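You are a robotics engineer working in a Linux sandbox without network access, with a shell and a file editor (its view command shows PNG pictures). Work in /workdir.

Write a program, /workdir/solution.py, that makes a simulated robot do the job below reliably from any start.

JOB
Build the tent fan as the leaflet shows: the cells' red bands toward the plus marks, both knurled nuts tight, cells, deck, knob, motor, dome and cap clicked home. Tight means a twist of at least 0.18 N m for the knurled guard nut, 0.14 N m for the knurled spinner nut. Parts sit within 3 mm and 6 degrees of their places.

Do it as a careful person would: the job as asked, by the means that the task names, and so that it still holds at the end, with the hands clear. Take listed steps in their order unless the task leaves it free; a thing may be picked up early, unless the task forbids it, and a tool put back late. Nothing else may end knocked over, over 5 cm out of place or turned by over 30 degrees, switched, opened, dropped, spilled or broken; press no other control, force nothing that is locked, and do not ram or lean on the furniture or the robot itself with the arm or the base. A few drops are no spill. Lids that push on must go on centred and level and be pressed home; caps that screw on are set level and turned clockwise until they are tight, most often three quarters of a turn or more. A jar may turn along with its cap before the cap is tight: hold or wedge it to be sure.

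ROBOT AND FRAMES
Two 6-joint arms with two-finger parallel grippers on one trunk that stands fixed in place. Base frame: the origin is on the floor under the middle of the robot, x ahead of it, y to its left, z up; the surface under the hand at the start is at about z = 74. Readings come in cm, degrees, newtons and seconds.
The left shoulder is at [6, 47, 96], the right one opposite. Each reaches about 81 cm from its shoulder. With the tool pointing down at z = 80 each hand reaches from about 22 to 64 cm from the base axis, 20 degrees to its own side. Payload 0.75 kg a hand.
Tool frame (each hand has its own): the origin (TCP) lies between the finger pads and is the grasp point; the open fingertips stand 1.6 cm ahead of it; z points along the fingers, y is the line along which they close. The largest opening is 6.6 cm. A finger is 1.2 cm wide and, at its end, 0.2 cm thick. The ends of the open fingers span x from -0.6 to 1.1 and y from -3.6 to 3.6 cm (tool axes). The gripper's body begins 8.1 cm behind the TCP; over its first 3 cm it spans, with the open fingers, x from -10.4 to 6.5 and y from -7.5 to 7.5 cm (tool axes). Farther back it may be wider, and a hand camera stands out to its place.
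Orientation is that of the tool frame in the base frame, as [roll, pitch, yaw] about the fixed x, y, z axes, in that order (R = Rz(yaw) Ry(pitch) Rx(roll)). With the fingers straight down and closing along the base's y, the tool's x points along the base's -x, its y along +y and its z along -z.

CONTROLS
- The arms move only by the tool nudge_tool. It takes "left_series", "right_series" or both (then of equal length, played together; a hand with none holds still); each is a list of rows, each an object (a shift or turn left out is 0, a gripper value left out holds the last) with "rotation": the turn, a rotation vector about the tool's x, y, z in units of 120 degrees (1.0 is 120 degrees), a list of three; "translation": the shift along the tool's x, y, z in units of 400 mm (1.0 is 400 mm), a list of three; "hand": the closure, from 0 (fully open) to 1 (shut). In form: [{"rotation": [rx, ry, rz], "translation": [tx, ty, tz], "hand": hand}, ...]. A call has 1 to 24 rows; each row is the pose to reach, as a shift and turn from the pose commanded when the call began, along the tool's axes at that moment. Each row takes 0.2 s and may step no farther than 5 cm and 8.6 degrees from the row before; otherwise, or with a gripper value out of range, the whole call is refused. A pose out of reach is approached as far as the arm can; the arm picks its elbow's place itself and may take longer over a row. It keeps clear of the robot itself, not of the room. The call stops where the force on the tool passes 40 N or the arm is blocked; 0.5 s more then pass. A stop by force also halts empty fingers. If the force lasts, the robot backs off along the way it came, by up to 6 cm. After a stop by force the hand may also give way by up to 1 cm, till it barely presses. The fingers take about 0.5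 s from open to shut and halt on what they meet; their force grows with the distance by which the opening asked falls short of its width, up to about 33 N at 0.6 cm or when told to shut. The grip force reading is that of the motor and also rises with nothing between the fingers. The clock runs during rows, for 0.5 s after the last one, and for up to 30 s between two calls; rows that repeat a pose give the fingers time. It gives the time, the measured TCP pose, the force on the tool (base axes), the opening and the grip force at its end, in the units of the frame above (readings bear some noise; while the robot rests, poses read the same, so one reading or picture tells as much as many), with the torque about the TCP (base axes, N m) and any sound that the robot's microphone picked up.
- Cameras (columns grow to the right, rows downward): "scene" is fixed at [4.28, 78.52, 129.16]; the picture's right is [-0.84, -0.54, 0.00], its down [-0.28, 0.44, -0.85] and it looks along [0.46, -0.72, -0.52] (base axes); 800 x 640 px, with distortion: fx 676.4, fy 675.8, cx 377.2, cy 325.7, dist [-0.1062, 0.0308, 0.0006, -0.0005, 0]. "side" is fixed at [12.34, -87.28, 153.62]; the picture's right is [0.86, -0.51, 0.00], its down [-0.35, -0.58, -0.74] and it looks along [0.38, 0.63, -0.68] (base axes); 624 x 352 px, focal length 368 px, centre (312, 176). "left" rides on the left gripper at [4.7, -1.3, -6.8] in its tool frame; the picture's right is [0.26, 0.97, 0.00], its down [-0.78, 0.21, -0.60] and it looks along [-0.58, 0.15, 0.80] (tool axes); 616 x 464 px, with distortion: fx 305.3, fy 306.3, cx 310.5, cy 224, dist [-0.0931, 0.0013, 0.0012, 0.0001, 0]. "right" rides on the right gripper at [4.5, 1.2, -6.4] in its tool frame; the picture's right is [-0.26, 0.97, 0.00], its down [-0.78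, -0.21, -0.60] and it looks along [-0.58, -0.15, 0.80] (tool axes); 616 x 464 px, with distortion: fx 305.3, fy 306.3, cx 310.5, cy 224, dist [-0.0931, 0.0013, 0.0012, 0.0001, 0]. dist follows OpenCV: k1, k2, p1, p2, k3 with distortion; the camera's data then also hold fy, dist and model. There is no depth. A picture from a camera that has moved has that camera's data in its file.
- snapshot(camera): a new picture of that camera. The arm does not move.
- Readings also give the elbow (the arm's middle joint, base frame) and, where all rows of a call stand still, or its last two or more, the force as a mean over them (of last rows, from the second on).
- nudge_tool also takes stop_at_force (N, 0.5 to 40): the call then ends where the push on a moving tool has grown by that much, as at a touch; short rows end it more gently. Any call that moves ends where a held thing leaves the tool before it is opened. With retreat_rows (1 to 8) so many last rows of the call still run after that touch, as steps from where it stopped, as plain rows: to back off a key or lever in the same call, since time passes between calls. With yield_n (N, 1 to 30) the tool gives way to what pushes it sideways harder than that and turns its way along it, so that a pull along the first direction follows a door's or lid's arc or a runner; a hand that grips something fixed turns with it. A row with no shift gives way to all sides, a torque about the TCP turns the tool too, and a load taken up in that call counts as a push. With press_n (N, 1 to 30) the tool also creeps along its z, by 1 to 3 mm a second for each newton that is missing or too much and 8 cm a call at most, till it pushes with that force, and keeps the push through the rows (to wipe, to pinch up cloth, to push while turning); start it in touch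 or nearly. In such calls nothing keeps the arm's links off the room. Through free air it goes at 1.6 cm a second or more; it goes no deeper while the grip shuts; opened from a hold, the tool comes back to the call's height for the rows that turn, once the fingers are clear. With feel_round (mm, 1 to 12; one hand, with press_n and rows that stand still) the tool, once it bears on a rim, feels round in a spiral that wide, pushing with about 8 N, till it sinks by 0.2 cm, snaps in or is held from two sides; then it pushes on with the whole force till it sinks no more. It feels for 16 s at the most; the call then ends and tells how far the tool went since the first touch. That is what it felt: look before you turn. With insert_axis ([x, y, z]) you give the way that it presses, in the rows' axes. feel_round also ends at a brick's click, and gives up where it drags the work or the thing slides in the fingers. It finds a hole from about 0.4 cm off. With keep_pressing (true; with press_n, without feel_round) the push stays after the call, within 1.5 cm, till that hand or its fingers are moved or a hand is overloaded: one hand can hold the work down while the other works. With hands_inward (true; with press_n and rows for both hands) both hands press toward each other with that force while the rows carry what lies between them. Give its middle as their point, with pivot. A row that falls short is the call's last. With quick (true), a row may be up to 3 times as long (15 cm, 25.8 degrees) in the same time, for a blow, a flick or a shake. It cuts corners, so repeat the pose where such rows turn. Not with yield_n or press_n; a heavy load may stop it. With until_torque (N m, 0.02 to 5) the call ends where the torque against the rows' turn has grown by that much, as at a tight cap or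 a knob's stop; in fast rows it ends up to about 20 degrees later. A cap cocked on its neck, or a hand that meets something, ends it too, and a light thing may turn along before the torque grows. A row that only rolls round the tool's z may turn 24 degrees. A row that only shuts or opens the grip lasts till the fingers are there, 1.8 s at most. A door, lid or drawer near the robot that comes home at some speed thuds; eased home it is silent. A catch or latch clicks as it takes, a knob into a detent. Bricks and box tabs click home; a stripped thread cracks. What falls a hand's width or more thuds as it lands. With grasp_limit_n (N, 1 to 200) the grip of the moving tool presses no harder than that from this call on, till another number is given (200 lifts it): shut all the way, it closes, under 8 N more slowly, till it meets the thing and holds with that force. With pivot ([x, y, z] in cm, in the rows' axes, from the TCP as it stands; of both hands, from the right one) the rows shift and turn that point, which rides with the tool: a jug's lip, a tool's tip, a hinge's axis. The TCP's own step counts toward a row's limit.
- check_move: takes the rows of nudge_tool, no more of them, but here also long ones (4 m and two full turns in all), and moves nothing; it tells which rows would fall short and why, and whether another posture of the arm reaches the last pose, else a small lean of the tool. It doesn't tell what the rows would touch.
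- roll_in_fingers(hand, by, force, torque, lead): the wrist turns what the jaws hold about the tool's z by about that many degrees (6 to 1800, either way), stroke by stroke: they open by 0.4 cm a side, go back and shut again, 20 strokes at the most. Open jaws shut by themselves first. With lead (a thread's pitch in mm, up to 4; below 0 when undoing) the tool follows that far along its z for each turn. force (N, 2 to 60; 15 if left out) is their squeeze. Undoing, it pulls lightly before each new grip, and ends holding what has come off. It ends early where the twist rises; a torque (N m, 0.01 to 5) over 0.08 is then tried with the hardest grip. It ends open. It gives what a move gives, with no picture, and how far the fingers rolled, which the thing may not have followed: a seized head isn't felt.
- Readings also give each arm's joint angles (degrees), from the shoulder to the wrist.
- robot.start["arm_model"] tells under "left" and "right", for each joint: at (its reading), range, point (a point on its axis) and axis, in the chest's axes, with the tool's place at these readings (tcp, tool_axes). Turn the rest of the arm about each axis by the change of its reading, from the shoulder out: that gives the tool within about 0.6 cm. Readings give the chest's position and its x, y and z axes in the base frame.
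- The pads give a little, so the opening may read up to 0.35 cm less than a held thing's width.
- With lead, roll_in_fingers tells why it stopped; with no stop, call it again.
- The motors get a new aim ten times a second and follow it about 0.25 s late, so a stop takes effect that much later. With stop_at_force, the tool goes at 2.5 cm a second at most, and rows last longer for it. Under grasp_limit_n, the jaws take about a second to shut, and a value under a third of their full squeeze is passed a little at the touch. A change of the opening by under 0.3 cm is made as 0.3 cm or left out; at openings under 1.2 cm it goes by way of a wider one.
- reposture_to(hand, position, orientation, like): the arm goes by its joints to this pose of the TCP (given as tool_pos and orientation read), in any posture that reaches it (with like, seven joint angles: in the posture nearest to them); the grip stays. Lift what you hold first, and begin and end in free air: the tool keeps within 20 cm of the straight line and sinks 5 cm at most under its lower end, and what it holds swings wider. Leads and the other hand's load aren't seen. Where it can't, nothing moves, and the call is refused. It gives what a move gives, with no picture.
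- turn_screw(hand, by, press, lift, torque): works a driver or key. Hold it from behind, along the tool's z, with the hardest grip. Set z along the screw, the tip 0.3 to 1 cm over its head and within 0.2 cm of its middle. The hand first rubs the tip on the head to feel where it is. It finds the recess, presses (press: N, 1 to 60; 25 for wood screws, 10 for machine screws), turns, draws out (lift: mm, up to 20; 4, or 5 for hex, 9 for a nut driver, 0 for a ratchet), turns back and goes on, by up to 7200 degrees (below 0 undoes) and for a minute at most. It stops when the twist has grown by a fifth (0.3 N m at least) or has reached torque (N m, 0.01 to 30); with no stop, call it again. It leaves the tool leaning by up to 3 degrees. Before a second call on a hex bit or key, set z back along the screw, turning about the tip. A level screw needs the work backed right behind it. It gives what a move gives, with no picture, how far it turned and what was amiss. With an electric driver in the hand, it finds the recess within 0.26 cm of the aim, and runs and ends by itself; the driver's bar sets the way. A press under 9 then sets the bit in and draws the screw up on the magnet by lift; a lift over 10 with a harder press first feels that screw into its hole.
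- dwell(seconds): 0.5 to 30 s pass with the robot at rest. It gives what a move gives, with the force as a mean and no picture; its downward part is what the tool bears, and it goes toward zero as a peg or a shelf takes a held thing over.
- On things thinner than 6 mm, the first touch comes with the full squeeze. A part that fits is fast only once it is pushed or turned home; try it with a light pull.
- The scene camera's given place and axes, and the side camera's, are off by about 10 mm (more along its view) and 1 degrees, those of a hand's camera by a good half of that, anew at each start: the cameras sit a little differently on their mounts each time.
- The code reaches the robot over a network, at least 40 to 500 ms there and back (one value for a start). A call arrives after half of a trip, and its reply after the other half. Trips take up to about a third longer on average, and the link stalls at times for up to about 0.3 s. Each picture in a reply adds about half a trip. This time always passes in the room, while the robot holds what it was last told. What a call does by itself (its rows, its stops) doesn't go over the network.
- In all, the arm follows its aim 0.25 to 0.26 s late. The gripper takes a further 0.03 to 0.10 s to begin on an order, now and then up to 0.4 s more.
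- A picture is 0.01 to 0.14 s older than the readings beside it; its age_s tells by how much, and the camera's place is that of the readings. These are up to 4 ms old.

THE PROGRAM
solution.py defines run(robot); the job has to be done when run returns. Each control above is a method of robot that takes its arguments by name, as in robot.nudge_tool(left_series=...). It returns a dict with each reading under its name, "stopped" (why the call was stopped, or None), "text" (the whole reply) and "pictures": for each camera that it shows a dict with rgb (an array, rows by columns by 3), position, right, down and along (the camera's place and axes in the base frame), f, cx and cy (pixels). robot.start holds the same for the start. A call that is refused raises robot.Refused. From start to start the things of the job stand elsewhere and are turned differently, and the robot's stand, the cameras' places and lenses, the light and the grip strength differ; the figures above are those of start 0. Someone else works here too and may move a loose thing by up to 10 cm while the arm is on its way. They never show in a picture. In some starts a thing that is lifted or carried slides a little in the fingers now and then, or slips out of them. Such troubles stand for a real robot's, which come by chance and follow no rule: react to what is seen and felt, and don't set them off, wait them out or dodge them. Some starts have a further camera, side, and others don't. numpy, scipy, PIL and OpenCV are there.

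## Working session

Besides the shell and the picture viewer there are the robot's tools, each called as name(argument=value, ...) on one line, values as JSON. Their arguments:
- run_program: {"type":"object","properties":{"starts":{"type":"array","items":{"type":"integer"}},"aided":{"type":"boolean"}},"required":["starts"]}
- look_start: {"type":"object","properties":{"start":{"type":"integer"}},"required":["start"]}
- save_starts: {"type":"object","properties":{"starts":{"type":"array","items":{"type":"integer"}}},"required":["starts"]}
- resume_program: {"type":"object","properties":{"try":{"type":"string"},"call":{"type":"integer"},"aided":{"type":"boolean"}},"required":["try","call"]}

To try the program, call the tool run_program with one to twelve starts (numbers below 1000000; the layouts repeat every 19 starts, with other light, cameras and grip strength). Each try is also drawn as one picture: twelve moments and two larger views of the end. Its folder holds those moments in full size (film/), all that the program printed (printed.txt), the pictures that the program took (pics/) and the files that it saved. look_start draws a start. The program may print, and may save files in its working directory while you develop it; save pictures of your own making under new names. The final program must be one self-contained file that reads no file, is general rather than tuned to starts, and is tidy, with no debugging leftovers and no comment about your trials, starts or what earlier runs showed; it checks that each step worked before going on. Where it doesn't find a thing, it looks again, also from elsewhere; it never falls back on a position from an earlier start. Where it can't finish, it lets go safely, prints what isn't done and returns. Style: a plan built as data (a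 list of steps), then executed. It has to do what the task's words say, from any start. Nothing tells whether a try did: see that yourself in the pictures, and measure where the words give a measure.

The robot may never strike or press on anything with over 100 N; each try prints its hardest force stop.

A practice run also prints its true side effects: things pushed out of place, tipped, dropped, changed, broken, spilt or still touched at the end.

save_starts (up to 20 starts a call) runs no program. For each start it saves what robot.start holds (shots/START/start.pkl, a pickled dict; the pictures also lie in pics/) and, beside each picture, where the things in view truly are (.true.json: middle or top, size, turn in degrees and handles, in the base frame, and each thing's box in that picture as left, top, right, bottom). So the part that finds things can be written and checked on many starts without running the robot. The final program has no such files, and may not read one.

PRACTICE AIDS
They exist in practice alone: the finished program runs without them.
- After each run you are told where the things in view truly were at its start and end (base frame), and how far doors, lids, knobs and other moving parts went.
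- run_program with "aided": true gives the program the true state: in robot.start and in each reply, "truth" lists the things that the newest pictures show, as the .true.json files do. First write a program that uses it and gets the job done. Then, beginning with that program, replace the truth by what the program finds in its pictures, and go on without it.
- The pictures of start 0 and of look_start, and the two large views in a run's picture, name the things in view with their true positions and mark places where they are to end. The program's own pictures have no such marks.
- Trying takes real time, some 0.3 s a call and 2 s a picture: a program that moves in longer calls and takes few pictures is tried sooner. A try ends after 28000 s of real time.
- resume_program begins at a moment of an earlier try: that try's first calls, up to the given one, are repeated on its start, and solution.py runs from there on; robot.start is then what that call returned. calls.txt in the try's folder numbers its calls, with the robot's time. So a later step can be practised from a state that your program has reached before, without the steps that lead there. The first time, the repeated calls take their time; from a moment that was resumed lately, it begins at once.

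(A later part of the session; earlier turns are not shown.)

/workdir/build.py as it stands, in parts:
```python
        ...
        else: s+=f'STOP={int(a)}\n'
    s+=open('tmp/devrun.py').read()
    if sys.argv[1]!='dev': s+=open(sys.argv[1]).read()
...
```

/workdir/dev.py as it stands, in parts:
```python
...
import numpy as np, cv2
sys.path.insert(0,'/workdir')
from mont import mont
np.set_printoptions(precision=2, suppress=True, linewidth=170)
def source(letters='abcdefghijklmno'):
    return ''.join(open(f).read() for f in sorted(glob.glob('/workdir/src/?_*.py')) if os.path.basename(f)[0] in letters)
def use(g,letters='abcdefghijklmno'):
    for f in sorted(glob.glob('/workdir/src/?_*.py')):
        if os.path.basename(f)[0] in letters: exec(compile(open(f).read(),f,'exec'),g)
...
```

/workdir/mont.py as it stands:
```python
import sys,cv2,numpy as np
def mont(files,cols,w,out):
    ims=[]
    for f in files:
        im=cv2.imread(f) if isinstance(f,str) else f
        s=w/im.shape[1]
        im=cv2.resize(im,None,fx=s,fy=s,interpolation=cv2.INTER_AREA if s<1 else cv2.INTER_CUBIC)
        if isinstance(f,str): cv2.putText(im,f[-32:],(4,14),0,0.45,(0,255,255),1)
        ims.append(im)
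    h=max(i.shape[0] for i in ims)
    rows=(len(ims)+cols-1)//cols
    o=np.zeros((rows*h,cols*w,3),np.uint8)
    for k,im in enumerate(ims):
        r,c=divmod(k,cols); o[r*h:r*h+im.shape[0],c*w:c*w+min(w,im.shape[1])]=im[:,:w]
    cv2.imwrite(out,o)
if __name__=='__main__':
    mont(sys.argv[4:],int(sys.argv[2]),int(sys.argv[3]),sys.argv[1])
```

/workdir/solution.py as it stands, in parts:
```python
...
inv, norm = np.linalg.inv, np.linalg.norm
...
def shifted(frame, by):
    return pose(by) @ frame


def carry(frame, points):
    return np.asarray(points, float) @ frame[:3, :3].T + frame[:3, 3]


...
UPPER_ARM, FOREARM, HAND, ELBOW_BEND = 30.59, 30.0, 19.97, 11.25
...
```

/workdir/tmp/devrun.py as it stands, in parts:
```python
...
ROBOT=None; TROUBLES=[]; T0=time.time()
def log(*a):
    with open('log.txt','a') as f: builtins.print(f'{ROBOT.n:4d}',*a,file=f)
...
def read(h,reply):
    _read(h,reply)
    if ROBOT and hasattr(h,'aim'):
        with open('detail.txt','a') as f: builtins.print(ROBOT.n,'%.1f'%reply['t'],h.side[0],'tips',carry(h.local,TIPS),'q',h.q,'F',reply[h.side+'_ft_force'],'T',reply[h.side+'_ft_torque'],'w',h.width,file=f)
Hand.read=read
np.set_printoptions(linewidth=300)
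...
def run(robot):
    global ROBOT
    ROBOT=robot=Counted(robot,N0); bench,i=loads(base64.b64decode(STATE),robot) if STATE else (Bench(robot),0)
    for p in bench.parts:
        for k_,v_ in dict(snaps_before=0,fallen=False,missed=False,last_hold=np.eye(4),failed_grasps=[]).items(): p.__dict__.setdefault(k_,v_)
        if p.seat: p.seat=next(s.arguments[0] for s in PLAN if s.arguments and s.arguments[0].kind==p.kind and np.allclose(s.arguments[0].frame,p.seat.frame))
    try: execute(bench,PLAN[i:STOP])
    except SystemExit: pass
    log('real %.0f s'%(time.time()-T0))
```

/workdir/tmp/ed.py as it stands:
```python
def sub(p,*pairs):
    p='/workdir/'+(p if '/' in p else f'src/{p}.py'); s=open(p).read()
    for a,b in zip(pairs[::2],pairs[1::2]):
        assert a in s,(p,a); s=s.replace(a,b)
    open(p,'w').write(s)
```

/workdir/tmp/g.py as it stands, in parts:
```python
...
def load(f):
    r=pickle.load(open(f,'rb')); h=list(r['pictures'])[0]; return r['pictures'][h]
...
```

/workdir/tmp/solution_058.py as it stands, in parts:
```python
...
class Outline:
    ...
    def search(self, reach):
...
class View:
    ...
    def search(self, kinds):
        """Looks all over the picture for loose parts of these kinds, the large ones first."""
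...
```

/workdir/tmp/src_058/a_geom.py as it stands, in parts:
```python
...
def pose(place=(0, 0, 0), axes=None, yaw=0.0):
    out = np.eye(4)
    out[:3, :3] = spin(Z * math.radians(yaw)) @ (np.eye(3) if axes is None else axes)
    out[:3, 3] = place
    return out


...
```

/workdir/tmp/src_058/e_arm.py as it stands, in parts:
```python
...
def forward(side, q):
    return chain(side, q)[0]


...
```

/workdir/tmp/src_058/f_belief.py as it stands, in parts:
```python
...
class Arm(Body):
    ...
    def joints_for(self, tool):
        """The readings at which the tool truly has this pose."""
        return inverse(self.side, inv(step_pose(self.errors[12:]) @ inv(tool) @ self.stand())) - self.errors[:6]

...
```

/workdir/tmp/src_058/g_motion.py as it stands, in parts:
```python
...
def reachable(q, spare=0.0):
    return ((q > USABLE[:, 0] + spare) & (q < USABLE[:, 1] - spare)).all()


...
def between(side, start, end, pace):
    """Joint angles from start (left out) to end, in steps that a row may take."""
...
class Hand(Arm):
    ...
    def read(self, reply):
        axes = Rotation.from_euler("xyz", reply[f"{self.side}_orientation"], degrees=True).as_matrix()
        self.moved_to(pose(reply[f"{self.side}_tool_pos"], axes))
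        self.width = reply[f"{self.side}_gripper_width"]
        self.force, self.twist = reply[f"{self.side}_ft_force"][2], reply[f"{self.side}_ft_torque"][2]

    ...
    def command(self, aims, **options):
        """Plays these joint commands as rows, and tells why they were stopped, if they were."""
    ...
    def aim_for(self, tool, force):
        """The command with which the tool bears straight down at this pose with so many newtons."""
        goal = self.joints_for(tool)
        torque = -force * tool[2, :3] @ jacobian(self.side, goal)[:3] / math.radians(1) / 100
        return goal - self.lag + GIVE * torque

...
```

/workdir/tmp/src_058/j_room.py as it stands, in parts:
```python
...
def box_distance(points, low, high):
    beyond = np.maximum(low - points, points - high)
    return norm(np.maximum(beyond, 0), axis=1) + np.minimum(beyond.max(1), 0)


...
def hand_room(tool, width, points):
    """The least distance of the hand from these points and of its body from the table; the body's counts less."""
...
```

```bash
cd /workdir; cp tmp/solution_058.py solution.py; cat > tmp/body.py <<'E'
import sys; sys.path[:0]=['/workdir']
from dev import *
use(globals(),'abcdefghij')
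out=pickle.load(open('/workdir/runs/060_start2012/probe.pkl','rb'))
print(Counter(re.sub(r'[-\d.]+','#',o[3])[:90].replace('left','').replace('right','') for o in out))
B=[];F=[]
for side,a,b,t in out:
    m=re.search(r"short: row 2 \(row 2: the arm would meet the robot's body; short by ([\d.]+) cm and ([\d.]+) deg",t)
    if m and float(m[2])<2: B.append((side,shifted(b,X*float(m[1]))))
    elif 'every row' in t: F.append((side,b))
print(len(B),len(F))
rows=[]
for side,T in B:
    w=carry(T,-HAND*Z); c=carry(T,(4.6,0,-7))
    rows.append((abs(w[1]),side[0],T[:3,3],w,T[:3,0]))
for r in sorted(rows,key=lambda r:r[0])[::2]: print(r[1],'tcp',r[2].round(1),'wrist',r[3].round(1),'r',round(norm(r[3][:2]),1),'xaxis',r[4].round(1))
pickle.dump((B,F),open('/workdir/tmp/BF.pkl','wb'))
E
./py tmp/body.py
```

```text
Counter({'every row is in reach': 169, " hand would fall short: row # (row #: the arm would meet the robot's body; short by #": 103, " hand would fall short: row # (row #: the arm would meet the robot's body; short by # ": 67, ' hand would fall short: row #, # (row #: joint # at its end (# is at the shoulder); sh': 29, ' hand would fall short: row #, # (row #: joint # at its end (# is at the shoulder); s': 27, ' hand would fall short: row # (row #: joint # at its end (# is at the shoulder); shor': 19, ' hand would fall short: row # (row #: joint # at its end (# is at the shoulder); short': 16, ' hand would fall short: row #, # (row #: the arm would meet the other arm; short by #': 5, ' hand would fall short: row # (row #: the arm would meet the other arm; short by # cm': 3, " hand would fall short: row #, # (row #: the arm can't take that pose from this postur": 1, ' hand would fall short: row #, # (row #: the arm is stretched; short by # cm and # deg': 1})
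170 169
l tcp [20.7  0.5 80. ] wrist [ 20.7   0.5 100. ] r 20.7 xaxis [0.2 1.  0. ]
r tcp [22.   0.6 80. ] wrist [ 22.    0.6 100. ] r 22.0 xaxis [-0.8  0.5  0. ]
r tcp [23.8  5.3 80. ] wrist [21.2  0.8 99.3] r 21.2 xaxis [ 0.7 -0.7 -0.1]
r tcp [29.7 -3.5 76. ] wrist [15.8 -1.1 90.1] r 15.8 xaxis [-0.7 -0.5 -0.6]
r tcp [23.9 -1.9 76. ] wrist [23.9 -1.9 96. ] r 24.0 xaxis [0.2 1.  0. ]
r tcp [25.7 -6.3 80. ] wrist [16.6 -2.3 97.3] r 16.7 xaxis [ 0.5 -0.7  0.4]
l tcp [27.   2.1 76. ] wrist [18.3 -2.8 93.3] r 18.5 xaxis [-0.9  0.3 -0.4]
r tcp [21.4  3.6 80. ] wrist [14.3 -3.4 97.3] r 14.7 xaxis [-0.9 -0.2 -0.4]
l tcp [19.9  8.5 76. ] wrist [23.   4.3 95.3] r 23.4 xaxis [-1.  -0.1  0.1]
r tcp [19.3  9.7 86. ] wrist [ 3.8  4.5 97.5] r 5.9 xaxis [-0.2 -0.7 -0.6]
r tcp [23.2 -5.2 76. ] wrist [23.2 -5.2 96. ] r 23.8 xaxis [ 0.8 -0.6  0. ]
l tcp [29.4  7.6 80. ] wrist [15.4  5.5 94.1] r 16.4 xaxis [-0.4 -0.8 -0.5]
l tcp [33.6  7.  76. ] wrist [17.3  6.1 87.5] r 18.3 xaxis [-0.2  1.  -0.2]
l tcp [26.4 -7.7 76. ] wrist [25.3  6.4 90.1] r 26.1 xaxis [ 0.6 -0.5  0.6]
r tcp [ 24.4 -12.2  76. ] wrist [19.9 -9.6 95.3] r 22.1 xaxis [-0.9  0.4 -0.3]
r tcp [ 23. -10.  80.] wrist [ 23. -10. 100.] r 25.1 xaxis [ 0.6 -0.8  0. ]
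r tcp [ 24.9 -26.6  76. ] wrist [ 25.4 -10.3  87.5] r 27.4 xaxis [-0.2 -0.6  0.8]
l tcp [20.1  9.3 80. ] wrist [24.9 11.2 99.3] r 27.3 xaxis [ 0.3 -1.   0. ]
r tcp [26.9 -9.2 76. ] wrist [ 22.2 -11.4  95.3] r 25.0 xaxis [-0.   1.   0.1]
l tcp [19.9 27.6 80. ] wrist [27.4 13.1 91.5] r 30.4 xaxis [0.2 0.7 0.7]
l tcp [18.6 20.9 76. ] wrist [25.7 13.9 93.3] r 29.3 xaxis [-0.9 -0.1  0.3]
r tcp [ 24.3 -14.2  76. ] wrist [ 24.3 -14.2  96. ] r 28.1 xaxis [-0.5  0.8  0. ]
r tcp [ 23.  -10.9  76. ] wrist [ 26.  -15.1  95.3] r 30.0 xaxis [ 0.5 -0.8 -0.3]
r tcp [22.6 -5.8 76. ] wrist [ 25.6 -15.3  93.3] r 29.9 xaxis [-0.8  0.5  0.4]
l tcp [21.6 15.5 76. ] wrist [21.6 15.5 96. ] r 26.6 xaxis [-0.9 -0.5  0. ]
r tcp [ 19.7 -17.7  86. ] wrist [  9.9 -15.8 103.3] r 18.6 xaxis [-0.4  0.9 -0.3]
r tcp [ 28.9 -29.3  76. ] wrist [ 19.1 -16.2  87.5] r 25.1 xaxis [-0.2  0.5 -0.8]
r tcp [ 30.8 -27.3  76. ] wrist [ 18.5 -16.5  87.5] r 24.8 xaxis [ 0.5 -0.3  0.8]
r tcp [ 28.7 -20.9  76. ] wrist [ 19.5 -17.   93.3] r 25.9 xaxis [ 0.1 -1.   0.3]
l tcp [21.9  2.1 76. ] wrist [24.8 18.2 87.5] r 30.8 xaxis [-1.  -0.   0.3]
r tcp [ 21.  -31.5  80. ] wrist [ 30.7 -18.3  91.5] r 35.8 xaxis [-0.6  0.7 -0.3]
r tcp [ 18.6 -12.3  76. ] wrist [ 26.5 -18.4  93.3] r 32.3 xaxis [-0.9 -0.1  0.4]
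r tcp [ 20.4 -18.5  86. ] wrist [  6.3 -18.5 100.1] r 19.5 xaxis [-0.4 -0.9 -0.4]
r tcp [ 27.9 -24.1  80. ] wrist [ 12.4 -18.8  91.5] r 22.5 xaxis [-0.6 -0.3 -0.7]
r tcp [ 22.5 -19.9  76. ] wrist [ 22.5 -19.9  96. ] r 30.1 xaxis [-0.9  0.4  0. ]
r tcp [ 23.3 -20.4  80. ] wrist [ 23.3 -20.4 100. ] r 31.0 xaxis [-0.4 -0.9  0. ]
r tcp [ 24.7 -27.2  80. ] wrist [ 16.9 -21.   97.3] r 26.9 xaxis [-0.9  0.2 -0.5]
l tcp [19.2 14.5 76. ] wrist [31.  22.2 90.1] r 38.1 xaxis [ 0.2 -0.9  0.4]
r tcp [ 23.8 -22.4  76. ] wrist [ 23.8 -22.4  96. ] r 32.7 xaxis [-0.2  1.   0. ]
l tcp [21.5 23.6 76. ] wrist [21.5 23.6 96. ] r 32.0 xaxis [-0.1  1.   0. ]
r tcp [ 20.8 -23.9  76. ] wrist [ 20.8 -23.9  96. ] r 31.7 xaxis [ 1.  -0.1  0. ]
r tcp [ 20.4 -21.8  80. ] wrist [ 34.3 -24.3  94.1] r 42.1 xaxis [ 0.5  0.8 -0.4]
r tcp [ 21.7 -23.9  76. ] wrist [ 26.8 -25.   95.3] r 36.6 xaxis [ 0.8 -0.5 -0.2]
r tcp [ 23.2 -25.9  80. ] wrist [ 23.2 -25.9 100. ] r 34.8 xaxis [ 0.5 -0.8  0. ]
r tcp [ 27.  -29.5  80. ] wrist [ 13.3 -26.   94.1] r 29.2 xaxis [-0.6  0.3 -0.7]
l tcp [25.3 21.7 76. ] wrist [23.3 26.4 95.3] r 35.2 xaxis [-0.5  0.8 -0.3]
l tcp [22.6 27.5 80. ] wrist [17.5 26.5 99.3] r 31.7 xaxis [0.4 0.9 0.2]
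r tcp [ 23.9 -22.3  80. ] wrist [ 21.7 -27.   99.3] r 34.6 xaxis [ 0.6 -0.8 -0.1]
r tcp [ 21.2 -16.6  76. ] wrist [ 29.6 -27.9  90.1] r 40.7 xaxis [0.6 0.8 0.3]
l tcp [20.6 27.2 76. ] wrist [25.4 29.2 95.3] r 38.7 xaxis [ 0.3  0.9 -0.2]
r tcp [ 23.4 -15.7  80. ] wrist [ 25.6 -29.7  94.1] r 39.2 xaxis [-0.2 -0.7 -0.7]
l tcp [24.1 20.5 76. ] wrist [26.4 30.2 93.3] r 40.1 xaxis [-0.2 -0.8  0.5]
l tcp [22.7 30.3 76. ] wrist [22.7 30.3 96. ] r 37.9 xaxis [0.5 0.9 0. ]
l tcp [23.9 30.8 76. ] wrist [23.9 30.8 96. ] r 39.0 xaxis [-0.6  0.8  0. ]
l tcp [29.8 30.7 80. ] wrist [13.5 31.6 91.5] r 34.4 xaxis [-0.   1.  -0.1]
l tcp [26.2 23.  76. ] wrist [22.1 32.1 93.3] r 39.0 xaxis [-0.5  0.7 -0.5]
l tcp [32.7 27.3 80. ] wrist [19.5 32.3 94.1] r 37.8 xaxis [0.6 0.7 0.3]
r tcp [ 19.6 -20.6  86. ] wrist [ 30.3 -33.   97.5] r 44.8 xaxis [ 0.7 -0.1 -0.7]
r tcp [ 19.9 -22.   86. ] wrist [  8.1 -33.3  97.5] r 34.3 xaxis [ 0.1 -0.7 -0.7]
r tcp [ 21.7 -33.7  80. ] wrist [ 21.7 -33.7 100. ] r 40.1 xaxis [-0.9 -0.5  0. ]
l tcp [19.4 39.7 80. ] wrist [27.8 34.4 97.3] r 44.2 xaxis [-0.8  0.3  0.5]
r tcp [ 24.7 -34.7  76. ] wrist [ 24.7 -34.7  96. ] r 42.6 xaxis [-0.4 -0.9  0. ]
r tcp [ 23.1 -35.2  76. ] wrist [ 23.1 -35.2  96. ] r 42.1 xaxis [-1.   0.1  0. ]
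r tcp [ 21.4 -30.1  76. ] wrist [ 29.6 -35.8  93.3] r 46.5 xaxis [-0.5 -0.9 -0. ]
l tcp [21.1 36.  80. ] wrist [ 21.1  36.  100. ] r 41.7 xaxis [-0.7 -0.7  0. ]
r tcp [ 20.6 -30.7  76. ] wrist [ 28.9 -36.2  93.3] r 46.3 xaxis [ 0.7 -0.4 -0.5]
l tcp [24.1 37.1 76. ] wrist [24.1 37.1 96. ] r 44.3 xaxis [-0.7 -0.8  0. ]
l tcp [20.9 28.4 80. ] wrist [16.4 37.4 97.3] r 40.8 xaxis [-0.9  0.2 -0.3]
r tcp [ 23.1 -28.1  76. ] wrist [ 26.4 -37.6  93.3] r 45.9 xaxis [0.4 0.8 0.4]
r tcp [ 20. -39.  86.] wrist [ 20. -39. 106.] r 43.8 xaxis [ 0. -1.  0.]
l tcp [17.4 39.1 86. ] wrist [ 17.4  39.1 106. ] r 42.8 xaxis [1.  0.3 0. ]
l tcp [19.3 36.2 80. ] wrist [35.2 40.2 91.5] r 53.4 xaxis [-0.6  0.4  0.7]
r tcp [ 23.8 -24.7  76. ] wrist [ 26.9 -40.8  87.5] r 48.9 xaxis [0.6 0.5 0.6]
l tcp [24.3 24.9 80. ] wrist [24.4 41.3 91.5] r 48.0 xaxis [-0.6 -0.4  0.6]
l tcp [20.4 29.7 86. ] wrist [ 13.9  42.3 100.1] r 44.5 xaxis [-0.9 -0.3 -0.2]
r tcp [ 15.3 -37.2  95. ] wrist [  6.9 -42.7 112.3] r 43.2 xaxis [-0.9  0.1 -0.4]
r tcp [ 17.5 -33.7  86. ] wrist [ 20.8 -43.1 103.3] r 47.9 xaxis [ 1.   0.2 -0.1]
r tcp [ 24.6 -35.9  80. ] wrist [ 18.5 -43.8  97.3] r 47.5 xaxis [-0.7 -0.5 -0.5]
l tcp [24.6 39.4 76. ] wrist [22.8 44.2 95.3] r 49.7 xaxis [-1.   0.1 -0.1]
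l tcp [24.4 33.6 86. ] wrist [13.3 45.6 97.5] r 47.4 xaxis [-0.7  0.1 -0.7]
l tcp [25.4 32.4 86. ] wrist [ 23.3  46.3 100.1] r 51.8 xaxis [ 0.6 -0.5  0.6]
l tcp [25.7 34.2 76. ] wrist [29.4 47.8 90.1] r 56.2 xaxis [ 0.8 -0.5  0.2]
r tcp [ 21.2 -36.8  76. ] wrist [ 33.1 -48.   87.5] r 58.3 xaxis [-0.2  0.6  0.8]
l tcp [33.3 37.6 76. ] wrist [22.6 50.  87.5] r 54.9 xaxis [0.8 0.1 0.6]
l tcp [15.8 36.  95. ] wrist [ 20.   51.8 106.5] r 55.5 xaxis [ 0.2  0.5 -0.8]
```

```bash
cd /workdir; cat > tmp/body2.py <<'E'
import sys; sys.path[:0]=['/workdir']
from dev import *
use(globals(),'abcdefghij')
B,F=pickle.load(open('/workdir/tmp/BF.pkl','rb'))
B=[(s,T) for s,T in B if abs(carry(T,-10*Z)[1])<30]
F=[(s,T) for s,T in F if abs(carry(T,-10*Z)[1])<30]
from scipy.optimize import least_squares
def pts(p):
    # tips, camera, rail ends, back motor, wrist
    return np.array([(0.3,3.5,1.6),(0.3,-3.5,1.6),(p[0],0,p[1]),(0,p[2],p[3]),(0,-p[2],p[3]),(p[4],0,p[5]),(0,0,-20)]), np.array([0,0,p[6],p[7],p[7],p[8],p[9]])
def dist(T,P,r,x0,z0):
    W=carry(T,P); d=np.stack([W[:,0]-x0,W[:,2]-z0],1)
    return (norm(np.maximum(d,0),axis=1)+np.minimum(d.max(1),0)-r).min()
# plain: existing corners + tips
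def dense():
    P=[]
    for lo,hi in HAND_BOXES:
        P+= [(x,y,z) for x in np.linspace(lo[0],hi[0],3) for y in np.linspace(lo[1],hi[1],3) for z in np.linspace(lo[2],hi[2],4)]
    return np.array(P+[(0.3,y,z) for y in(-3.5,3.5) for z in (1.6,-2,-5)])
for name,P in (('corners',np.vstack([HAND_CORNERS,[TIPS]])),('dense',dense()),('axis',np.array([(0,0,-z) for z in range(-2,21,2)]))):
  best=[]
  for x0 in range(10,24):
    for z0 in np.arange(78,94,1.):
        d=np.array([dist(T,P,0,x0,z0) for s,T in B]); best.append((d.std(),x0,z0,d.mean(),d.min(),d.max()))
  print(name); [print(np.round(b,2)) for b in sorted(best)[:4]]
print(sorted(round(T[2,3]) for s,T in F)[:20])
T=pose([29.03, -4.88, 81.83],Rotation.from_euler('xyz',[-149.4, 39.0, -106.7],degrees=True).as_matrix())
print(carry(T,HAND_CORNERS).round(1))
E
./py tmp/body2.py
```

```text
corners
[ 1.56 19.   87.   -2.3  -5.41  1.7 ]
[ 1.56 20.   88.   -3.3  -6.41  0.7 ]
[ 1.56 21.   89.   -4.3  -7.41 -0.3 ]
[ 1.56 22.   90.   -5.3  -8.41 -1.3 ]
dense
[ 1.43 20.   87.   -3.32 -6.75  0.4 ]
[ 1.43 18.   85.   -1.32 -4.75  2.4 ]
[ 1.43 19.   86.   -2.32 -5.75  1.4 ]
[ 1.43 21.   88.   -4.32 -7.75 -0.6 ]
axis
[ 1.88 23.   87.   -1.33 -5.19  5.03]
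[ 1.89 23.   86.   -1.11 -5.19  5.06]
[ 1.89 23.   88.   -1.5  -5.19  4.91]
[ 1.91 22.   86.   -0.31 -4.19  6.06]
[86, 86, 86, 86, 86, 86, 86, 86, 86, 86, 86, 86, 86, 86, 86, 86, 86, 86, 86, 86]
[[ 22.  -11.6 104.2]
 [ 31.   -6.5  94.9]
 [ 11.1  -3.3  98.3]
 [ 20.    1.8  89. ]
 [ 19.  -21.7  95.7]
 [ 28.  -16.5  86.4]
 [  8.  -13.4  89.8]
 [ 17.   -8.2  80.5]
 [ 23.6  -5.  100.5]
 [ 27.6  -2.7  96.3]
 [ 18.5  -1.2  97.7]
 [ 22.5   1.2  93.5]
 [ 21.3 -12.8  93.9]
 [ 25.3 -10.5  89.8]
 [ 16.2  -8.9  91.1]
 [ 20.2  -6.6  87. ]
 [ 24.2 -12.9  89.1]
 [ 27.5 -11.   85.6]
 [ 18.6  -8.7  86.1]
 [ 22.   -6.8  82.6]
 [ 23.3 -16.   86.5]
 [ 26.6 -14.1  83.1]
 [ 17.7 -11.8  83.5]
 [ 21.   -9.8  80.1]]
```

```bash
cd /workdir; cat > tmp/body3.py <<'E'
import sys; sys.path[:0]=['/workdir']
from dev import *
use(globals(),'abcdefghij')
B0,F0=pickle.load(open('/workdir/tmp/BF.pkl','rb'))
B=np.array([T for s,T in B0 if abs(carry(T,-10*Z)[1])<30 and abs(T[1,3])<33]+[pose([29.03, -4.88, 81.83],Rotation.from_euler('xyz',[-149.4, 39.0, -106.7],degrees=True).as_matrix())])
F=np.array([T for s,T in F0 if abs(carry(T,-10*Z)[1])<30])
from scipy.optimize import least_squares
def dist(T,S,x0,z0):
    W=np.einsum('nij,kj->nki',T[:,:3,:3],S[:,:3])+T[:,None,:3,3]; d=np.stack([W[...,0]-x0,W[...,2]-z0],-1)
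    return (norm(np.maximum(d,0),axis=-1)+np.minimum(d.max(-1),0)-S[:,3]).min(1)
def S_of(p):
    S=p[2:].reshape(-1,4); return np.vstack([S,S*(1,-1,1,1)])
rng=np.random.default_rng(0)
for K in (2,3,4):
    best=None
    for t in range(25):
        S=np.array([(0,3,0,1),(0,3,-10,4),(0,0,-18,4),(4,0,-7,2),(-5,0,-12,3)][:K],float)+rng.normal(0,1.5,(K,4))
        f=lambda p:np.concatenate([dist(B,S_of(p),*p[:2]),np.minimum(dist(F,S_of(p),*p[:2]),0),[0.3*(p[0]-17)]])
        r=least_squares(f,np.concatenate([[17,85],S.ravel()]))
        if best is None or r.cost<best.cost: best=r
    d=dist(B,S_of(best.x),*best.x[:2]); print(K,best.x[:2],best.x[2:].reshape(-1,4),d.std(),d.min(),d.max(),d[-1],dist(F,S_of(best.x),*best.x[:2]).min())
E
./py tmp/body3.py
```

```text
2 [16.95 82.75] [[  0.15   2.28  -1.68   3.14]
 [ -1.44   1.   -10.69   7.18]] 0.9791384316793329 -2.616450301658851 2.8355418255312808 1.094929055918663 -0.7887273899048841
3 [21.61 87.34] [[ -0.11   1.57   0.31  -2.48]
 [  0.61   2.55  -7.3   -0.37]
 [ -2.68  -0.25 -12.5    1.85]] 0.7811468144261935 -2.36107806557386 1.878277254409545 1.0870928034672216 -0.30794992801449705
4 [21.7  87.25] [[ -0.     1.81   0.55  -2.73]
 [  0.09   1.49  -7.18  -0.29]
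 [ -2.79   0.   -12.5    1.78]
 [  0.55   5.31  -8.81  -1.94]] 0.6264145499439707 -1.734208590377461 1.7825153149230837 -0.027537516984874166 -0.3131435794695894
```

```bash
cd /workdir; cat > tmp/e900.py <<'E'
from ed import sub
sub('j_room',
'''for z in box[:, 2]])

''','''for z in box[:, 2]])
# The robot's own platform, and the balls round the hand (middle, radius) that it keeps out of there.
PLATFORM = np.array([(-60, -99, 0), (17, 99, 82.6)])
HAND_BALLS = np.array([(0, 0, 0, 3.5), (0, 0, -7.2, 5), (-2.8, 0, -12.5, 6.5), (0.5, -5.3, -8.8, 3), (0.5, 5.3, -8.8, 3)])

''',
'''def part_room(''','''def platform_room(hand, tool):
    """The hand's distance from the platform, less a margin that grows each time the arm was held back there."""
    room = box_distance(carry(tool, HAND_BALLS[:, :3]), *PLATFORM) - HAND_BALLS[:, 3]
    return room.min() - 0.5 - hand.times_held_back


def part_room(''',
'''    """The least distance of a hand and its load from these points and from the table."""
    least = min(hand_room(tool, hand.width, points), carry(tool, TIPS)[2] - TABLE)''',
'''    """The least distance of a hand and its load from these points, the table and the platform."""
    least = min(hand_room(tool, hand.width, points), carry(tool, TIPS)[2] - TABLE, platform_room(hand, tool))''')
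sub('k_grasps',
'''    """How awkward a pose is for the arm."""
    q = hand.joints_for(tool)
    if not reachable(q, 2):
        return math.inf
''','''    """How awkward a pose, and backing off from it, is for the arm."""
    q = hand.joints_for(tool)
    room = min(platform_room(hand, tool @ pose(-back * Z)) for back in (0, 3, 6)) if reachable(q, 2) else -1
    if room < 0:
        return math.inf
''',
'''(q[5] / 120) ** 2
''','''(q[5] / 120) ** 2 + 2 * max(1.5 - room, 0)
''')
sub('g_motion',
'''        self.read(robot.start)
''','''        self.times_held_back = 0
        self.read(robot.start)
''',
'''            self.aim = chunk[-1]
            if reply["stopped"] or np.abs(self.aim - self.q).max() > 12:
''','''            held_back = "would meet the robot's body" in reply["text"]
            self.aim, self.times_held_back = chunk[-1], self.times_held_back + held_back
            if reply["stopped"] or held_back or np.abs(self.aim - self.q).max() > 12:
''',
'''        self.command([self.aim_for(self.local, force)] * 2)
''','''        aim = self.aim_for(self.local, force)
        self.command(between(self.side, self.aim, aim, 4.5) + [aim])
''')
E
(cd tmp && ../py e900.py); grep -n "relax\|\.command(" src/?_*.py
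cat > tmp/body4.py <<'E'
import sys; sys.path[:0]=['/workdir']
from dev import *
use(globals(),'abcdefghijk')
B0,F0=pickle.load(open('/workdir/tmp/BF.pkl','rb'))
class H: times_held_back=0
d=np.array([platform_room(H,T) for s,T in B0 if abs(carry(T,-10*Z)[1])<30 and abs(T[1,3])<33]); print(len(d),np.percentile(d,[0,5,25,50,75,90,95,100]))
print(np.sort([platform_room(H,T) for s,T in F0])[:8])
for f in sorted(glob.glob('runs/05[36]_*/detail.txt')):
    r=[]
    for l in open(f):
        m=re.match(r'(\d+) \S+ (\w) tips .*? q \[(.*?)\]',l)
        q=np.array(m[3].split(),float); r.append((platform_room(H,forward('left' if m[2]=='l' else 'right',q)),int(m[1])))
    print(f,len(r),[(round(a,1),b) for a,b in sorted(r)[:4]])
E
./py tmp/body4.py
```

```text
src/g_motion.py:100:        stopped = self.command(self.aims_through(goals, pace))
src/g_motion.py:117:        self.command(self.aims_through(self.line_to(tool), 2.0), stop_at_force=15)
src/g_motion.py:135:            if self.command([aim] * 2) or self.local[2, 3] > top - gone + (0.3 if self.force > 5 else 0.6):
src/g_motion.py:147:        self.command(between(self.side, self.aim, aim, 0.4) + [aim])
src/g_motion.py:151:    def relax(self, force=0.0):
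src/g_motion.py:155:        self.command(between(self.side, self.aim, aim, 4.5) + [aim])
src/g_motion.py:160:        return self.command([inverse(self.side, start @ turn(Z, degrees * (k + 1) / count) @ inv(pose(about)))
src/g_motion.py:165:        self.command([self.aim] * 2)
src/g_motion.py:169:        self.command([self.aim] * 3, grasp_limit_n=force)
src/n_fit.py:276:            hand.relax(8)
src/n_fit.py:279:            hand.relax()
src/n_fit.py:294:        hand.relax()
src/o_plan.py:51:        hand.relax()
106 [-2.4  -1.87 -0.66 -0.18  0.46  1.29  1.92  2.3 ]
[-0.6 -0.6 -0.6 -0.6 -0.6 -0.6 -0.6 -0.6]
runs/053_start50/detail.txt 904 [(np.float64(2.7), 80), (np.float64(2.7), 81), (np.float64(2.8), 82), (np.float64(3.3), 78)]
runs/053_start52/detail.txt 897 [(np.float64(1.6), 614), (np.float64(1.6), 613), (np.float64(1.7), 612), (np.float64(1.8), 853)]
runs/053_start59/detail.txt 919 [(np.float64(6.9), 514), (np.float64(6.9), 513), (np.float64(7.3), 515), (np.float64(7.4), 512)]
runs/053_start61/detail.txt 919 [(np.float64(9.6), 896), (np.float64(9.8), 895), (np.float64(9.8), 897), (np.float64(9.8), 898)]
runs/053_start73/detail.txt 961 [(np.float64(4.5), 227), (np.float64(4.6), 226), (np.float64(4.9), 223), (np.float64(5.0), 225)]
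runs/053_start75/detail.txt 960 [(np.float64(2.9), 548), (np.float64(3.1), 546), (np.float64(3.3), 550), (np.float64(3.4), 552)]
runs/053_start76/detail.txt 70 [(np.float64(17.2), 13), (np.float64(17.4), 106), (np.float64(17.5), 33), (np.float64(17.5), 22)]
runs/053_start78/detail.txt 927 [(np.float64(6.3), 484), (np.float64(6.5), 483), (np.float64(6.7), 482), (np.float64(6.8), 485)]
runs/053_start82/detail.txt 838 [(np.float64(2.2), 179), (np.float64(2.5), 183), (np.float64(2.6), 185), (np.float64(2.7), 181)]
runs/053_start85/detail.txt 851 [(np.float64(6.1), 482), (np.float64(6.2), 131), (np.float64(6.3), 132), (np.float64(6.3), 484)]
runs/053_start88/detail.txt 906 [(np.float64(2.5), 88), (np.float64(2.6), 87), (np.float64(2.8), 86), (np.float64(3.1), 84)]
runs/053_start89/detail.txt 923 [(np.float64(7.0), 488), (np.float64(7.1), 487), (np.float64(7.2), 484), (np.float64(7.3), 489)]
runs/056_start100/detail.txt 884 [(np.float64(7.2), 428), (np.float64(7.2), 424), (np.float64(7.3), 427), (np.float64(7.3), 422)]
runs/056_start101/detail.txt 871 [(np.float64(1.5), 168), (np.float64(2.6), 174), (np.float64(2.6), 172), (np.float64(2.8), 175)]
runs/056_start102/detail.txt 917 [(np.float64(7.6), 505), (np.float64(7.8), 1150), (np.float64(7.8), 1149), (np.float64(8.1), 1146)]
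runs/056_start103/detail.txt 890 [(np.float64(3.8), 132), (np.float64(3.9), 133), (np.float64(3.9), 134), (np.float64(4.2), 130)]
runs/056_start104/detail.txt 904 [(np.float64(6.3), 135), (np.float64(6.4), 136), (np.float64(6.4), 137), (np.float64(6.4), 133)]
runs/056_start105/detail.txt 955 [(np.float64(3.9), 537), (np.float64(4.1), 541), (np.float64(4.2), 535), (np.float64(4.3), 539)]
runs/056_start106/detail.txt 908 [(np.float64(1.0), 222), (np.float64(1.0), 223), (np.float64(1.0), 224), (np.float64(1.1), 221)]
runs/056_start110/detail.txt 879 [(np.float64(2.8), 587), (np.float64(3.2), 585), (np.float64(3.2), 588), (np.float64(3.2), 589)]
runs/056_start112/detail.txt 897 [(np.float64(3.2), 106), (np.float64(3.3), 107), (np.float64(3.6), 105), (np.float64(3.7), 103)]
runs/056_start115/detail.txt 878 [(np.float64(8.3), 275), (np.float64(8.4), 276), (np.float64(8.5), 277), (np.float64(8.5), 672)]
runs/056_start117/detail.txt 898 [(np.float64(5.5), 140), (np.float64(5.5), 139), (np.float64(5.6), 359), (np.float64(5.7), 358)]
runs/056_start76/detail.txt 866 [(np.float64(7.2), 181), (np.float64(7.2), 182), (np.float64(7.3), 180), (np.float64(7.5), 178)]
```

```bash
cd /workdir; cat > tmp/e901.py <<'E'
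from ed import sub
sub('j_room',
'''    """The hand's distance from the platform, less a margin that grows each time the arm was held back there."""
    room = box_distance(carry(tool, HAND_BALLS[:, :3]), *PLATFORM) - HAND_BALLS[:, 3]
    return room.min() - 0.5 - hand.times_held_back
''','''    """The hand's distance from the platform, less a margin that is wider once the arm has been held back there."""
    room = box_distance(carry(tool, HAND_BALLS[:, :3]), *PLATFORM) - HAND_BALLS[:, 3]
    return room.min() - (3 if hand.was_held_back else 1)
''')
sub('k_grasps','2 * max(1.5 - room, 0)','1.5 * max(2 - room, 0)')
sub('g_motion','self.times_held_back = 0','self.was_held_back = False',
'self.aim, self.times_held_back = chunk[-1], self.times_held_back + held_back','self.aim, self.was_held_back = chunk[-1], self.was_held_back or held_back')
sub('tmp/devrun.py',"    for p in bench.parts:\n        for k_","    for h in bench.hands: h.__dict__.setdefault('was_held_back',False)\n    for p in bench.parts:\n        for k_",
"    if ROBOT and hasattr(h,'aim'):\n","    if ROBOT and hasattr(h,'aim'):\n        for l_ in re.findall(r'.*out of reach.*',reply['text']): log('  SHORT',l_[:230])\n")
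E
(cd tmp && ../py e901.py); ./py build.py dev; cat src/n_fit.py; cat tmp/lg.sh tmp/lq.sh
```

```text
# ---------------------------------------------------------------- fitting the parts

# frame: the part's place in the base. Heights above it: hover, where it clears all that is built; entry, where
# it meets its guide; firm, below which it may be pressed. force: the least with which it is pressed, unless it
# clicks. room: how far the fingers can open there. lean: the fingers' slope along x, to keep them off a wall.
# wiggle: the degrees by which it may be turned to and fro to get past a snag. twist: for a nut, how tight it has
# to be (N m). presses: the kinds to press on while a catch is open; spare: how many catches may be left for a
# later step, as the motor's lets go when something knocks the top of the fan.
Seat = namedtuple("Seat", "kind frame hover entry firm force room lean wiggle twist presses spare",
                  defaults=(1.1, 0.0, 0, 0.0, (), 0))
# The fingers' opening, and the height over a part's origin, at which to press on it.
PRESSING = dict(cell=(0, 0.9), deck=(3.5, 1.8), knob=(0, 1.4), motor=(2.55, 3.0), propeller=(1.8, 2.44),
                dome=(3.7, 4.2), cap=(0, 1.4))
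THREAD = 0.62
ASIDE = ((0, 0, 0), (0, 0, 0), (1, 0, 1), (-1, 0, -1), (0, 1, -1), (0, -1, 1))
RAMP = (4, 8, 12, 16, 20, 24, 28, 31)
HARDEST = 34
FEW_EDGES = 45


def bear_down(hand, forces, enough=lambda force: False):
    """Presses where the hand is, harder and harder."""
    place = hand.local
    for force in forces:
        hand.push(shifted(place, (hand.local[2, 3] - place[2, 3] - 0.1) * Z), force)
        if enough(force) or hand.force > HARDEST:
            break


def bear_home(bench, least=0):
    """Presses with so many newtons at least, and harder while a catch is open."""
    bear_down(bench.builder, RAMP, lambda force: force >= least and not bench.open_catches())


def see_work(bench):
    """A view by the builder, which has to show the base or what is built on it, as far as the load lets it."""
    hand, base, place = bench.builder, bench.base, bench.base.middle()
    view = in_hand(bench, hand) if hand.load else bench.look(hand)
    shown = view.has(base, POOR_FIT) or view.edges_of(base)[0] < FEW_EDGES if hand.load else view.has(base)
    if not shown or norm(base.middle() - place) > 2:
        raise Trouble("the base is not where it was")
    return view


def peek(bench, view):
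    """Looks at the work from aside, past the load that hides it, until two views show it or one at least."""
    hand, points, marker, shown = bench.builder, bench.points(), view.marker(bench.base), 0
    shifts = [carry(turn(Z, yaw), (way, 0, rise)) for way, rise in ((7, 0), (11, 0), (14, 3)) for yaw in range(0, 360, 30)]
    options = [(shifted(hand.local, shift), 12 * norm(shift) - min(view.edges_after(marker, shift), 250))
               for shift in shifts if laden_room(hand, shifted(hand.local, shift), points) > 1]
    for _ in range(3):
        tool, _ = cheapest(options, lambda tool: posture_cost(hand, tool))
        if tool is None or shown == 2:
            break
        bench.travel(hand, hand.joints_for(tool))
        shown += in_hand(bench, hand).has(bench.base)
        options = [(other, cost) for other, cost in options if gap(other, tool)[0] > 10]
    if not shown:
        raise Trouble("the base does not show")


def come_over(bench, place, roll, point=TIPS):
    """Brings this point of the tool straight down to a place in the base's frame, with the wrist so rolled."""
    hand = bench.builder

    def tool(above):
        target = carry(bench.base.world(), place + above * Z)
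        yaw = yaw_of(target - shoulder(hand.side)) - roll
        return pose(target, DOWN, yaw) @ pose(-point)
    if gap(hand.local, tool(3))[1] > 30 or norm((hand.local - tool(3))[:2, 3]) > 1.5:
        bench.travel(hand, hand.joints_for(tool(5)))
    hand.go(tool(3))
    see_work(bench)
    hand.go(tool(1))
    see_work(bench)
    for above in (0.65, 0.3, 0.0):
        hand.creep(tool(above), point)


def press_on(bench, part):
    """Presses on top of a fitted part with the fingertips."""
    hand, (opening, height) = bench.builder, PRESSING[part.kind]
    hand.open_to(opening)
    come_over(bench, part.seat.frame[:3, 3] + (height + 0.9) * Z, np.clip(SIDE[hand.side] * hand.q[5], -120, 120))
    hand.descend(2.0)
    bear_home(bench)
    hand.push(hand.local)
    withdraw(hand, 3)


class Fitting:
    """The part that the builder holds, on its way into a seat."""

    def __init__(self, bench, seat):
        self.bench, self.hand, self.part, self.seat = bench, bench.builder, bench.builder.load, seat
        self.frame, self.aside = seating(bench, self.part, seat, inv(self.part.local))[0], np.eye(4)
        if self.frame is None:
            raise Trouble(f"the {seat.kind} is held in a way that does not suit its seat")

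    def tool(self, height):
        return self.bench.base.world() @ shifted(self.aside @ self.frame, height * Z) @ inv(self.part.local)

    def offset(self):
        """Where the part is from its seat."""
        return (inv(self.bench.base.world()) @ self.part.world() - self.aside @ self.frame)[:3, 3]

    def hover(self):
        for _ in range(3):
            self.bench.travel(self.hand, self.hand.joints_for(self.tool(self.seat.hover)))
            view = in_hand(self.bench, self.hand)
            if view.edges_of(self.bench.base)[0] < 2 * FEW_EDGES or not view.has(self.bench.base):
                peek(self.bench, view)
                self.bench.travel(self.hand, self.hand.joints_for(self.tool(self.seat.hover)))
            if norm(self.offset()[:2]) < 0.8:
                return
        raise Trouble(f"the {self.seat.kind} does not get over its seat")

    def line_up(self):
        """Comes down by sight to just over the entry; tells whether the part is well centred there."""
        entry = self.seat.entry
        self.hover()
        for height in (entry + 2.0, entry + 1.3):
            self.hand.go(self.tool(height))
            see_work(self.bench)
        for height in (entry + 0.85, entry + 0.4):
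            self.hand.creep(self.tool(height), self.part.local[:3, 3])
        return norm(self.offset()[:2]) < 0.12

    def ease(self):
        """Pushes lightly on the part and wiggles it; tells whether that got it past its snag."""
        past = max(self.offset()[2] - 0.25, self.seat.firm)
        bear_down(self.hand, RAMP[:2], lambda force: self.offset()[2] < past)
        for way in (1, -2, 1) if self.seat.wiggle else ():
            if self.offset()[2] > past:
                self.hand.roll(way * self.seat.wiggle, self.seat.wiggle / 2, self.part.local[:3, 3])
        return self.offset()[2] < past

    def sink(self):
        """Lowers the part until it bears on something that does not give; tells whether it went in."""
        for _ in range(6):
            self.hand.descend(self.offset()[2] + 0.3)
            aside, height = norm(self.offset()[:2]), self.offset()[2]
            if height < self.seat.firm or aside > 0.25 and height > self.seat.entry - 0.5 or not self.ease():
                break
            self.hand.push(self.hand.local)
        return self.offset()[2] < self.seat.firm and norm(self.offset()[:2]) < 0.7

    def press(self):
        """Presses the part down, and until all catches are shut if it bears on one."""
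        if self.part.kind in self.seat.presses:
            bear_home(self.bench, self.seat.force)
        else:
            bear_down(self.hand, [self.seat.force])

    def let_go(self):
        belief, hand, part = self.bench.belief, self.hand, self.part
        hand.push(hand.local)
        hand.open_to(max(GRIPS[part.kind].width + self.seat.room, 1.6))
        hand.load, part.last_hold = None, part.local
        belief.attach(part, self.bench.base)
        belief.loosen(part, SLID)
        belief.loosen(self.bench.base, NUDGED)
        withdraw(hand, 4)


def insert(bench, seat):
    hand = bench.builder
    part = min(bench.loose(seat.kind), key=lambda part: (not part.known, norm(part.middle() - bench.site)))
    fetch(bench, part, seat)
    fitting, snaps = Fitting(bench, seat), bench.sounds["snap"]
    for x, y, yaw in ASIDE:
        fitting.aside = pose(0.12 * np.array((x, y, 0)), yaw=2.5 * yaw * (seat.kind == "motor"))
        if any(fitting.line_up() for _ in range(3)) and fitting.sink():
            part.seat, part.snaps_before = seat, snaps
            fitting.press()
            fitting.let_go()
            return part
        hand.push(hand.local)
        hand.go(shifted(hand.local, (seat.hover - fitting.offset()[2]) * Z))
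    raise Trouble(f"the {seat.kind} does not go in")


def home_of(bench, part):
    """Where in the base a part should be, turned as it is."""
    return inv(bench.base.world()) @ part.twin_of(bench.base.world() @ part.seat.frame)


def settle(bench, part):
    """From now on the part is known to be home."""
    turned = 3.0 if part.kind == "dome" else 1.0
    bench.belief.reset(part, home_of(bench, part), bench.base, spread_of(0.02, (0.2, 0.2, turned)))


def misplaced(bench, part, view):
    """Whether a view shows that a part which was let go in its seat is not there."""
    home, fit = home_of(bench, part), view.fits.get(part)
    off, tilt = (part.local - home)[:3, 3], angle(part.local[:3, 2], home[:3, 2])
    if view.shows(part):
        return norm(off[:2]) > 0.7 or off[2] > 0.45 + (THREAD if part.seat.twist else 0) or tilt > 7
    return bool(fit) and fit.count > 25 and fit.share < POOR_FIT


def check_seat(bench, part):
    """A part that has not clicked home is taken again if it clings to a finger, is misplaced, or should have clicked."""
    hand, view = bench.builder, see_work(bench)
    if part.kind in CLICKING and not bench.open_catches():
        return
    if not view.shows(part) and view.shows_in_fingers(part):
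        hand.shut(GRIPS[part.kind].force)
        bench.belief.reset(part, part.last_hold, hand, SLID)
        hand.load, part.seat = part, None
        raise Trouble(f"the {part.kind} clings to a finger")
    silent = part.kind in CLICKING and bench.sounds["snap"] == part.snaps_before
    if silent or misplaced(bench, part, view):
        bench.belief.loosen(part, SLID)
        if misplaced(bench, part, bench.look_at(hand, part.middle(), 22) or view) or silent:
            bench.belief.attach(part, None)
            part.seat = None
            raise Trouble(f"the {part.kind} does not sit in its place")


def fit_part(bench, seat):
    """Puts a part into this seat, unless one is there, and sees that it has stayed."""
    part = next((part for part in bench.parts if part.seat is seat), None) or insert(bench, seat)
    for pressed in (part, *bench.parts):
        if pressed.seat and pressed.kind in seat.presses and bench.open_catches():
            press_on(bench, pressed)
    check_seat(bench, part)
    if seat.presses and bench.open_catches() > seat.spare:
        raise Trouble("a catch does not click")
    if part.kind in CLICKING:
        settle(bench, part)
    return part


# ---------------------------------------------------------------- tightening and the last press

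STROKE = 300
MARGIN_OF_TWIST = 1.8


class Tightening:
    """The builder's fingers at a nut that sits on its thread."""

    def __init__(self, bench, nut):
        self.bench, self.hand, self.nut, self.seat = bench, bench.builder, nut, nut.seat
        self.width, self.height = GRIPS[nut.kind].width, 0.5

    def place(self):
        return self.seat.frame[:3, 3] + self.height * Z

    def let_go(self):
        self.hand.open_to(self.width + self.seat.room)

    def grip(self, force):
        """Tells whether the fingers shut on the nut; if they met the wider hub or nothing, their height is put right."""
        self.hand.shut(force)
        excess = self.hand.width - self.width
        if -0.45 < excess < 0.15:
            return True
        self.height = np.clip(self.height + math.copysign(0.2, excess), 0.3, 0.9)
        self.let_go()
        return False

    def run_down(self):
        """Spins the nut down its thread, with a light grip and push, until it resists or the fingers roll off it."""
        hand, point, centred = self.hand, TIPS * Z, False
        for _ in range(12):
            if not centred:
                come_over(self.bench, self.place(), -STROKE / 2, point)
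            centred = False
            if not self.grip(12):
                continue
            hand.relax(8)
            stopped = hand.roll(STROKE, 15, until_torque=0.12)
            self.bench.belief.loosen(self.nut, spread_of((0.01, 0.01, 0.12), 0.1))
            hand.relax()
            if hand.width < self.width - 0.45:
                withdraw(hand, 3)
            self.let_go()
            if stopped:
                return
            hand.roll(-STROKE, 23)
            see_work(self.bench)
            centred = np.abs(carry(inv(self.bench.base.world()) @ hand.local, point) - self.place()).max() < 0.2
        raise Trouble(f"the {self.seat.kind} does not run down")

    def wring(self):
        """Turns the nut on in small steps under a push and the hardest grip; tells whether it got tight."""
        hand, twists, tight = self.hand, [], False
        come_over(self.bench, self.place() - 0.1 * Z, -20)
        hand.relax()
        for _ in range(3):
            hand.roll(2, 2, TIPS)
            twists.append(hand.twist)
        if self.grip(200):
            bear_home(self.bench)
            bear_down(hand, [10])
            for _ in range(8):
                hand.roll(4, 2, TIPS)
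                tight = hand.twist - np.mean(twists) >= MARGIN_OF_TWIST * self.seat.twist
                if tight:
                    break
            bear_home(self.bench)
            hand.push(hand.local)
            self.let_go()
        return tight


def tighten(bench, seat):
    tightening, bench.base.period = Tightening(bench, fit_part(bench, seat)), PERIOD["dome"]
    for part in bench.parts:
        if part.carrier() is bench.base:
            part.shape = SPUN.get(part.kind, part.shape)
    tightening.let_go()
    for _ in range(6):
        tightening.run_down()
        if tightening.wring():
            settle(bench, tightening.nut)
            return withdraw(bench.builder, 4)
    raise Trouble(f"the {seat.kind} does not get tight")


def press_home(bench):
    """Presses on top of the fan until any catch below that has let go takes again."""
    for _ in range(4):
        if bench.open_catches():
            press_on(bench, bench.parts[-1])
    if bench.open_catches():
        raise Trouble("a catch does not stay shut")
#!/bin/bash
# usage: lg.sh run start from to [width]
awk -v a=$3 -v b=$4 '$1>=a && $1<=b' /workdir/runs/$(printf %03d $1)_start$2/log.txt | sed -E 's/ [a-z]+:0.00\/0//g; s/; the commanded pose.*//; s/nudge_tool //; s/ +/ /g' | grep -v " push " | cut -c1-${5:-150}
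#!/bin/bash
/workdir/tmp/lg.sh $1 $2 $3 $4 ${5:-130} | grep -v -E "shut|land|descend|roll (2|4|-300) " | sed -E 's/fin:[0-9.]+\/[0-9]+ //' | grep -v -E "see . *$"
```

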